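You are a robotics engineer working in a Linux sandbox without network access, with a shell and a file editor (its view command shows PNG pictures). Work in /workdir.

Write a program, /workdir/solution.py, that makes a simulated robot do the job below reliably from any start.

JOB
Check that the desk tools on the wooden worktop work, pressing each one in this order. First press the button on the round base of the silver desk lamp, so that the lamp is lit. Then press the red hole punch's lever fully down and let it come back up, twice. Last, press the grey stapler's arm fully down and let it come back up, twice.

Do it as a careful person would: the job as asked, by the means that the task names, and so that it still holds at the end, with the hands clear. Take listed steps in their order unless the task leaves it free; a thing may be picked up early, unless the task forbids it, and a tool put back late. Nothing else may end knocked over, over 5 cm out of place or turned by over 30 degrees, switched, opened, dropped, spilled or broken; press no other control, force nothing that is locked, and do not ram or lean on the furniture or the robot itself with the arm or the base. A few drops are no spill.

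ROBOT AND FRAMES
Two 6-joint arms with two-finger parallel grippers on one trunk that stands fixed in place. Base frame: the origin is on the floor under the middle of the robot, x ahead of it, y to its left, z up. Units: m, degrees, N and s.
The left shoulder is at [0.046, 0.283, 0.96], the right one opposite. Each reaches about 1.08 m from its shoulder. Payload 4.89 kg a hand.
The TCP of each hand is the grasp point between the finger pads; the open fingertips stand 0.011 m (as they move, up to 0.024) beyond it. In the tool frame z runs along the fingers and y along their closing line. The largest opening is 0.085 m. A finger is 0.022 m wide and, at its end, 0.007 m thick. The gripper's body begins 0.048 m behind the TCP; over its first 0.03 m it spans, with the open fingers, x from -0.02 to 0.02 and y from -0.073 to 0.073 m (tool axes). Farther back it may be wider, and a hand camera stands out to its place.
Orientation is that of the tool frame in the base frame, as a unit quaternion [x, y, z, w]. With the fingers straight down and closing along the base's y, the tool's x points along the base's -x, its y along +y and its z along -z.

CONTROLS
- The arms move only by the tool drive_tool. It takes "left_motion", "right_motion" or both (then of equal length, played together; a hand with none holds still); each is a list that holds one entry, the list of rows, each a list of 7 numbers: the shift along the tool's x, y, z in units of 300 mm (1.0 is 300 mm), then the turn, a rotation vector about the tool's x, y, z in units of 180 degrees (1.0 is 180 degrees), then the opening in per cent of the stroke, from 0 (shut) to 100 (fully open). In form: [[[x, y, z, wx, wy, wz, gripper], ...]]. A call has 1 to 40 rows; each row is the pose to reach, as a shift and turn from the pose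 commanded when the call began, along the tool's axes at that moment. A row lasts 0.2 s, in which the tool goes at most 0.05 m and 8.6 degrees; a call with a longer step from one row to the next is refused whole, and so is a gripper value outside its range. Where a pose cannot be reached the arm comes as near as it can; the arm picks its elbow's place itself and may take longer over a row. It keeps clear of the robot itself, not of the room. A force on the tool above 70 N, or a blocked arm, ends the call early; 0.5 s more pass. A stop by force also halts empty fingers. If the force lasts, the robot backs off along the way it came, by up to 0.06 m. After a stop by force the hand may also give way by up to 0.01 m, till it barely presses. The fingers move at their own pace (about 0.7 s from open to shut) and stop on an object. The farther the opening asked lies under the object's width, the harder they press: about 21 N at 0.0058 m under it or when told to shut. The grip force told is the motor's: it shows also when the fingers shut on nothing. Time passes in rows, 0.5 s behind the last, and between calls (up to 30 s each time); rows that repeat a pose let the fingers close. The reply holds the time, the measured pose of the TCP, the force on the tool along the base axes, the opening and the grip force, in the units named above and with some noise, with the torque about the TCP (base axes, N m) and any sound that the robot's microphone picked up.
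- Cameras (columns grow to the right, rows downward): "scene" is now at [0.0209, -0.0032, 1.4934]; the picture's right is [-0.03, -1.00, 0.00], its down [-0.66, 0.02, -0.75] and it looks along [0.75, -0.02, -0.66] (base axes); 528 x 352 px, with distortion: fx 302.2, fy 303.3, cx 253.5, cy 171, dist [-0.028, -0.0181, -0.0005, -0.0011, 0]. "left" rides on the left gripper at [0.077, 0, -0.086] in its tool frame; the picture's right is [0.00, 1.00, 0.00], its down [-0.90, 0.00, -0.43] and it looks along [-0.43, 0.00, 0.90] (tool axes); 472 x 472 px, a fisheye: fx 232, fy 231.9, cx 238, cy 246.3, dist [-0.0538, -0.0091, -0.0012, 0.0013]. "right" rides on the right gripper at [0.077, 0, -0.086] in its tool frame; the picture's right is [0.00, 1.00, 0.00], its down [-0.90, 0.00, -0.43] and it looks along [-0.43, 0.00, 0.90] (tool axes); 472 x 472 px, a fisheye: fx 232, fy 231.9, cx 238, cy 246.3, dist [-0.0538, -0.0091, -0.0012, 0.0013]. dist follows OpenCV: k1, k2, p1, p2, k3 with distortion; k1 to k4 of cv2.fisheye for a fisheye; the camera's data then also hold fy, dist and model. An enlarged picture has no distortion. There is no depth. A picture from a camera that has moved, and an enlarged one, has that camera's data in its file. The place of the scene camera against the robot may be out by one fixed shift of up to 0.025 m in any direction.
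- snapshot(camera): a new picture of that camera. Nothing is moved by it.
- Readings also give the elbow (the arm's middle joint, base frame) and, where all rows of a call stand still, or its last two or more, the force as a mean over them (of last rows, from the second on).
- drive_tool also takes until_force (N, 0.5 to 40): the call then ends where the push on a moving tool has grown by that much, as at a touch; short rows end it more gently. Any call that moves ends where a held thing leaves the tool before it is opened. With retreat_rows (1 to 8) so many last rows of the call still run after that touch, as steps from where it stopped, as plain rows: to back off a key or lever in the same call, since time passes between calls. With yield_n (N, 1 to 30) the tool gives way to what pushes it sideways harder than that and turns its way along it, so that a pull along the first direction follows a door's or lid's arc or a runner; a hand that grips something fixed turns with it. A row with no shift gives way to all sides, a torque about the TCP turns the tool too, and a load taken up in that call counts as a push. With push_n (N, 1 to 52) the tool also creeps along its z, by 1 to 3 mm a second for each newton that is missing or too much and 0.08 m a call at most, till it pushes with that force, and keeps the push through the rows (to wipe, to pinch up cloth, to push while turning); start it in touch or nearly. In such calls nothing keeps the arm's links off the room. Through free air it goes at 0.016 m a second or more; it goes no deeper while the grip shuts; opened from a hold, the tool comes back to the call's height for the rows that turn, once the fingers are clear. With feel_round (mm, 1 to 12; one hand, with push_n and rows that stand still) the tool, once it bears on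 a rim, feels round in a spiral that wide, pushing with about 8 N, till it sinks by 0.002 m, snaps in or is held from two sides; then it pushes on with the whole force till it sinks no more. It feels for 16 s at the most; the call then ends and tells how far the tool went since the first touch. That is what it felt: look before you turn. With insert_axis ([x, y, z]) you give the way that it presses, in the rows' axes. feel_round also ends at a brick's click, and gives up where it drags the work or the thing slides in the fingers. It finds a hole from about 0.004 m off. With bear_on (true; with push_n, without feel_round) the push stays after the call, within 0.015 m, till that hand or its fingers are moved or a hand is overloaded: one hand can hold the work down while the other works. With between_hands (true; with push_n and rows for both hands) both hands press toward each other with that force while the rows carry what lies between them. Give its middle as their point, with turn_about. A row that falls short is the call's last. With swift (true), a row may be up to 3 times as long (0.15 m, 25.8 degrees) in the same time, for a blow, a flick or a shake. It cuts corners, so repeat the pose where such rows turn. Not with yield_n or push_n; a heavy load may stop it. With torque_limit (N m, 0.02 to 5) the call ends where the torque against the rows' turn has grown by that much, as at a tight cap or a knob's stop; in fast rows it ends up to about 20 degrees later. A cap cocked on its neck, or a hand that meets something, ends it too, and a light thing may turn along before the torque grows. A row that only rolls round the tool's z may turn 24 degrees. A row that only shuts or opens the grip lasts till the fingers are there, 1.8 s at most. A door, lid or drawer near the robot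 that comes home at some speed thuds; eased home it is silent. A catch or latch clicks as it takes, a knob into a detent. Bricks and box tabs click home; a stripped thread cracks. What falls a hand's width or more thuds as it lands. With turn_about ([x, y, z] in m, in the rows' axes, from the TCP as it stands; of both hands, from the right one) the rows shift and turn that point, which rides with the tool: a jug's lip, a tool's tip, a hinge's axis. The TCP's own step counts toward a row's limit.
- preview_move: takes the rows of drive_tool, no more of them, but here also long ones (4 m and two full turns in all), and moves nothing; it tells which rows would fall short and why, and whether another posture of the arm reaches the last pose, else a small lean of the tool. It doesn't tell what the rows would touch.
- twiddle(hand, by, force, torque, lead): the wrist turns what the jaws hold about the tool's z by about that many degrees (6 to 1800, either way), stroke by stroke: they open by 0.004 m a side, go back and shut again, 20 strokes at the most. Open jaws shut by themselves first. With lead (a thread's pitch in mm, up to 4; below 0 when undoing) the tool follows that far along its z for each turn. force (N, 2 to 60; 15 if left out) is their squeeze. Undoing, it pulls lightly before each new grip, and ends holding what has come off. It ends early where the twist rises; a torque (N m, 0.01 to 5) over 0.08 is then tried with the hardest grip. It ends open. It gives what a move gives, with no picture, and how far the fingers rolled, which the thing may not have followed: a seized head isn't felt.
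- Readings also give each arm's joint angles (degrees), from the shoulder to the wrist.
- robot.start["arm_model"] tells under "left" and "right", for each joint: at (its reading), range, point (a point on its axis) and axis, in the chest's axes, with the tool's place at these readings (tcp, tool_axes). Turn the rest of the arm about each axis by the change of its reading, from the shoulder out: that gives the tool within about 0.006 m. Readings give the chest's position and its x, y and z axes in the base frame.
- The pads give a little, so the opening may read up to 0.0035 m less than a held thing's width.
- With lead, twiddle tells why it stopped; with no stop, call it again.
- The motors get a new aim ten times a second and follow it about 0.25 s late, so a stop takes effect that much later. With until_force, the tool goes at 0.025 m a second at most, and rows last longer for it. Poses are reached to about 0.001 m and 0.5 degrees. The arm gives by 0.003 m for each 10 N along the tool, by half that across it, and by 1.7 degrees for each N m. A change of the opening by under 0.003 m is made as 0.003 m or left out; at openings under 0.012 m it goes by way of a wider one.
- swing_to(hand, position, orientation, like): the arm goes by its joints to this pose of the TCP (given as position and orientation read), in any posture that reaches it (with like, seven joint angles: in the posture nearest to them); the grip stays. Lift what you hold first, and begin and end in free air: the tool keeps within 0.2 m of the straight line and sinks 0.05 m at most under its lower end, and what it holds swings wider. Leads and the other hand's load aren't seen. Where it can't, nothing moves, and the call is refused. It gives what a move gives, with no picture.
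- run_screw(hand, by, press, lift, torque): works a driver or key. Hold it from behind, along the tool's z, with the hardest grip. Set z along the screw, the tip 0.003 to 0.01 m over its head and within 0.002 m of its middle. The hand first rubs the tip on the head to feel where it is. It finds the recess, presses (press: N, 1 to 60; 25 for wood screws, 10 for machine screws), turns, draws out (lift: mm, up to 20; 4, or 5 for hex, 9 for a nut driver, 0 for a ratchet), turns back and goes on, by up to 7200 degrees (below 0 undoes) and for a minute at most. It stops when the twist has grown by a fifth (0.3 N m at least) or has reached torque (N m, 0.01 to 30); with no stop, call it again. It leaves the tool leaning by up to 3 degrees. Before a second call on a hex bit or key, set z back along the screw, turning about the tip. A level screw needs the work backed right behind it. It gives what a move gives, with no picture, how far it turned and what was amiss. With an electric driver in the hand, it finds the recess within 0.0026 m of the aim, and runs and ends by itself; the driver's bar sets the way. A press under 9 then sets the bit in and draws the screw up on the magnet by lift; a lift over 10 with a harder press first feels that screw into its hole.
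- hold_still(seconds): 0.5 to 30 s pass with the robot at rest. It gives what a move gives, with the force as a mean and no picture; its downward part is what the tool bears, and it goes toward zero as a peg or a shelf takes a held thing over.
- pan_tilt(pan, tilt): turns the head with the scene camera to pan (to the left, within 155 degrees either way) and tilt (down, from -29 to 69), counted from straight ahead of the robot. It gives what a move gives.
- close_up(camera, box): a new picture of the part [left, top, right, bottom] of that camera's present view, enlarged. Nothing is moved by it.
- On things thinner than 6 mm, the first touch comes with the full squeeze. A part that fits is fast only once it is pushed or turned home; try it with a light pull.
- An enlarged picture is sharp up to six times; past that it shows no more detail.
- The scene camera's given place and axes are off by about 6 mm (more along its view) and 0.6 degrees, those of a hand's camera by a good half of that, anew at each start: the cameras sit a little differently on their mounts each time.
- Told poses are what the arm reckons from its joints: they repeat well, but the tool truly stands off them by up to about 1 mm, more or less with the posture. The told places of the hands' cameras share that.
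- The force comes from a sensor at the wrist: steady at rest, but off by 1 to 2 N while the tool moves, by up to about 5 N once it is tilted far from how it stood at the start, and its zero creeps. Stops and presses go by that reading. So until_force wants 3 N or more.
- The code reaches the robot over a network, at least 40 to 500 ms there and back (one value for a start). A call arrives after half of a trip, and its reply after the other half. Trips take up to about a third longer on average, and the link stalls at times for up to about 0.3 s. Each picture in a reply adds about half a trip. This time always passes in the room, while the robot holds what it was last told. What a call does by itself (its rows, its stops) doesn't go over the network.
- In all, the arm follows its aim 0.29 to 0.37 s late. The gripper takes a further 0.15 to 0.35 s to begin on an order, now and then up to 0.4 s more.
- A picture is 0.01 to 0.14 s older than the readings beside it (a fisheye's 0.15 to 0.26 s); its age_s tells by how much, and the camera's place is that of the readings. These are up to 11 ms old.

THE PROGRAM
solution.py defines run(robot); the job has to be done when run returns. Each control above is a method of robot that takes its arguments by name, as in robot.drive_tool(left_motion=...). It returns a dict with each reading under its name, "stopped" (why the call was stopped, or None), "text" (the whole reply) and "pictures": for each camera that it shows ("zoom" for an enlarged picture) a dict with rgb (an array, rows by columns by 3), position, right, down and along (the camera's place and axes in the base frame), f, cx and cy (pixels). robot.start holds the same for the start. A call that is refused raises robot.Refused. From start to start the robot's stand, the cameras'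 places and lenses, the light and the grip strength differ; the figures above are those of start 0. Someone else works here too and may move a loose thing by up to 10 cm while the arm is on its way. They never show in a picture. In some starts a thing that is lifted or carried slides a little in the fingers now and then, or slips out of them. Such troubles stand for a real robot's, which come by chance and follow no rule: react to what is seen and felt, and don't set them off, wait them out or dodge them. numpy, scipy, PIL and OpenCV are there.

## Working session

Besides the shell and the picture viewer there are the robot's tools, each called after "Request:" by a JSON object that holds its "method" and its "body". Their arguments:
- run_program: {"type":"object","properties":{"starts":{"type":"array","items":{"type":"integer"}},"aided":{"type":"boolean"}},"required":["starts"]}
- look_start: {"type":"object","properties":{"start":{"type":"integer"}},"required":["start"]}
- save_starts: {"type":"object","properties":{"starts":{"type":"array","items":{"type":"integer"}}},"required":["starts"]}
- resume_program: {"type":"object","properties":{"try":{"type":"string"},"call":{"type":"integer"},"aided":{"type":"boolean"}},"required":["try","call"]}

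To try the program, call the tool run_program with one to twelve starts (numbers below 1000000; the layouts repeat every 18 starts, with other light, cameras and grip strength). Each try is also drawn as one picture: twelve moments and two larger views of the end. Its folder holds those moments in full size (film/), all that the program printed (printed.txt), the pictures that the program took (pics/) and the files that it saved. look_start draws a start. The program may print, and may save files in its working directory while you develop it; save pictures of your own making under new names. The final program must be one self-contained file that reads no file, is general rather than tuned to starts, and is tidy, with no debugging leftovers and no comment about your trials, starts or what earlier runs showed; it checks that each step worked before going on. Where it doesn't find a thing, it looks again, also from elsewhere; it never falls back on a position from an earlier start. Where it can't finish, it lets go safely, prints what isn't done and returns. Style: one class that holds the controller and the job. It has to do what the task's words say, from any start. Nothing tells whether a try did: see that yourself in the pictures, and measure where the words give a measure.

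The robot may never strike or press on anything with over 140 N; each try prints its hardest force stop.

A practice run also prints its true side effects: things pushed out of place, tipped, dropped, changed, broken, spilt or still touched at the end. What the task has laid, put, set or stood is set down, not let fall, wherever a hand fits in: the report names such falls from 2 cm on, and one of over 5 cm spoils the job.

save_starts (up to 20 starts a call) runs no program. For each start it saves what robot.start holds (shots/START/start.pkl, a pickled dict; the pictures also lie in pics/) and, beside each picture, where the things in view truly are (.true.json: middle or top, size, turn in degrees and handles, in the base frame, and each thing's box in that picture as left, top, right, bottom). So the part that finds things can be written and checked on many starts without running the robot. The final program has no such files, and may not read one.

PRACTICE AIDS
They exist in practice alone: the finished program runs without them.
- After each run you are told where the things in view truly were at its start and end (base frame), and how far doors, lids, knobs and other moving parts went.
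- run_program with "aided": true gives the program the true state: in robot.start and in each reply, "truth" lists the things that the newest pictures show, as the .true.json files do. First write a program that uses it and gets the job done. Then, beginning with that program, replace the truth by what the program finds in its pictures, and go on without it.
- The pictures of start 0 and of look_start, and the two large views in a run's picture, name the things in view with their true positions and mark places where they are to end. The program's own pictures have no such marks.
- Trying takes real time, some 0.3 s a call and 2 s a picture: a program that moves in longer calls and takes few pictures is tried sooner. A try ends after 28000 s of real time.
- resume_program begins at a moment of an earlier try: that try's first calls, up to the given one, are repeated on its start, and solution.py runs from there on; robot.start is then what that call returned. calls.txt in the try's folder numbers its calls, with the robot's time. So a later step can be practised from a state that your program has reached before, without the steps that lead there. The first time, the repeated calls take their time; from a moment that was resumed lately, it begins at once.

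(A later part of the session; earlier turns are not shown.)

View /workdir/runs/014_start1006/film.png

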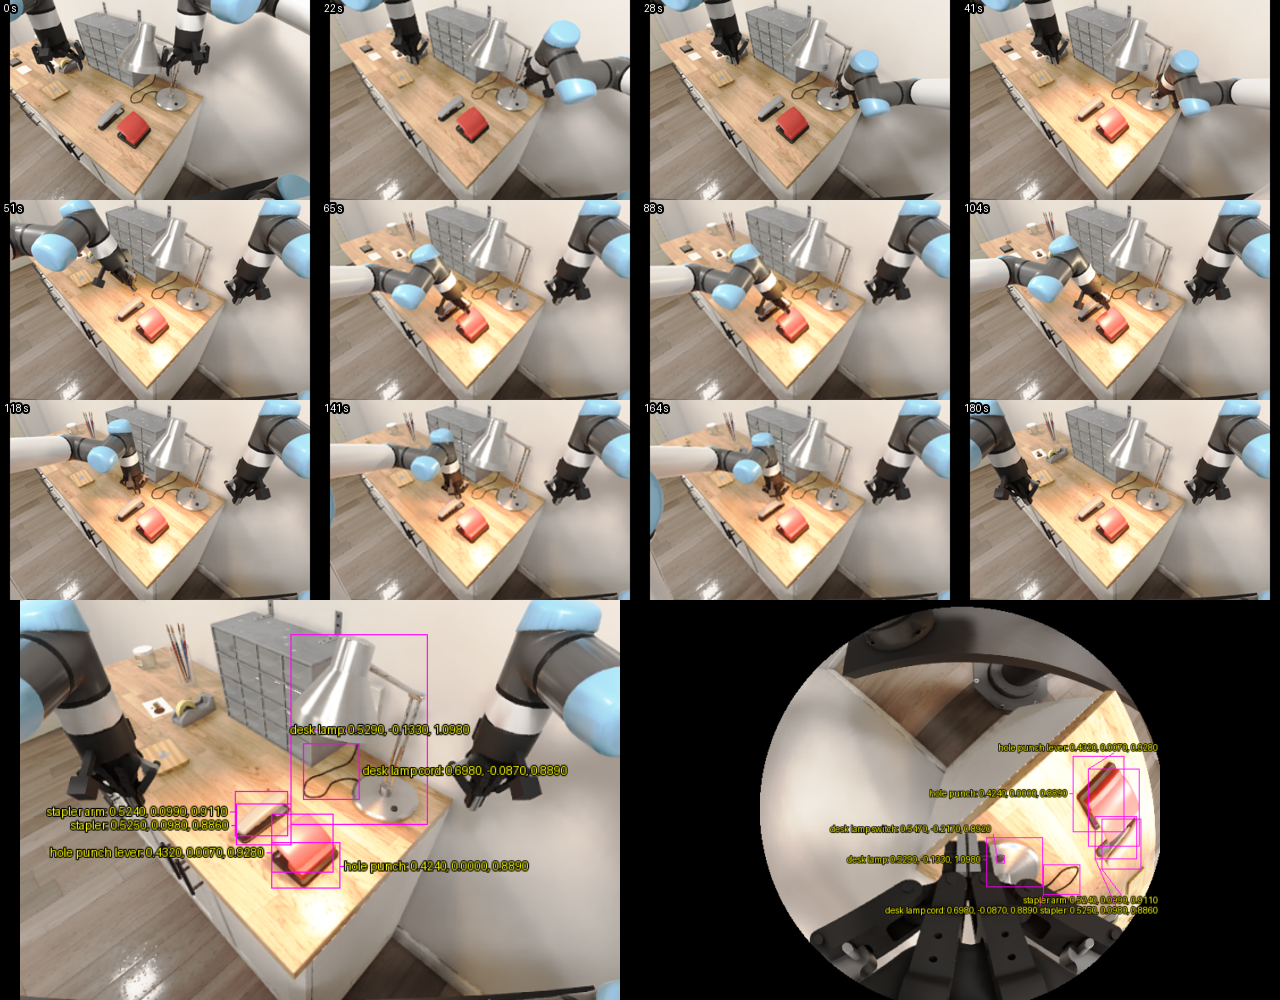

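View /workdir/dev/ends_final.png

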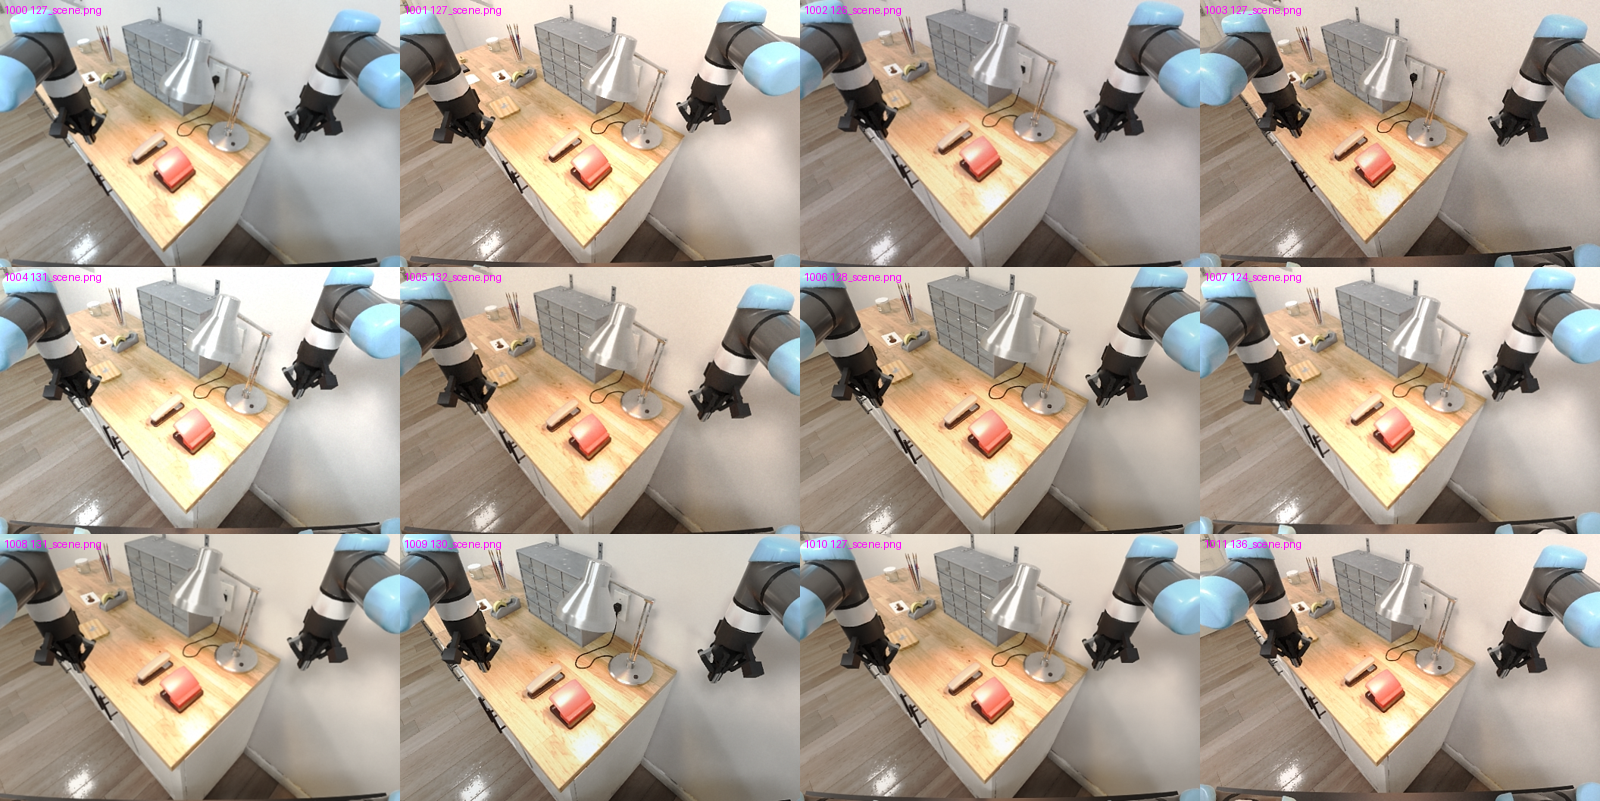

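```bash
cd /workdir; for d in runs/01[34]_start10*; do cmp -s $d/solution.py solution.py && echo "$d same file; $(tail -1 $d/printed.txt)"; done
```

```text
runs/013_start1000 same file; Done: lamp lit, hole punch and stapler pressed twice.
runs/013_start1001 same file; Done: lamp lit, hole punch and stapler pressed twice.
runs/013_start1002 same file; Done: lamp lit, hole punch and stapler pressed twice.
runs/013_start1003 same file; Done: lamp lit, hole punch and stapler pressed twice.
runs/013_start1004 same file; Done: lamp lit, hole punch and stapler pressed twice.
runs/013_start1005 same file; Done: lamp lit, hole punch and stapler pressed twice.
runs/014_start1006 same file; Done: lamp lit, hole punch and stapler pressed twice.
runs/014_start1007 same file; Done: lamp lit, hole punch and stapler pressed twice.
runs/014_start1008 same file; Done: lamp lit, hole punch and stapler pressed twice.
runs/014_start1009 same file; Done: lamp lit, hole punch and stapler pressed twice.
runs/014_start1010 same file; Done: lamp lit, hole punch and stapler pressed twice.
runs/014_start1011 same file; Done: lamp lit, hole punch and stapler pressed twice.
```

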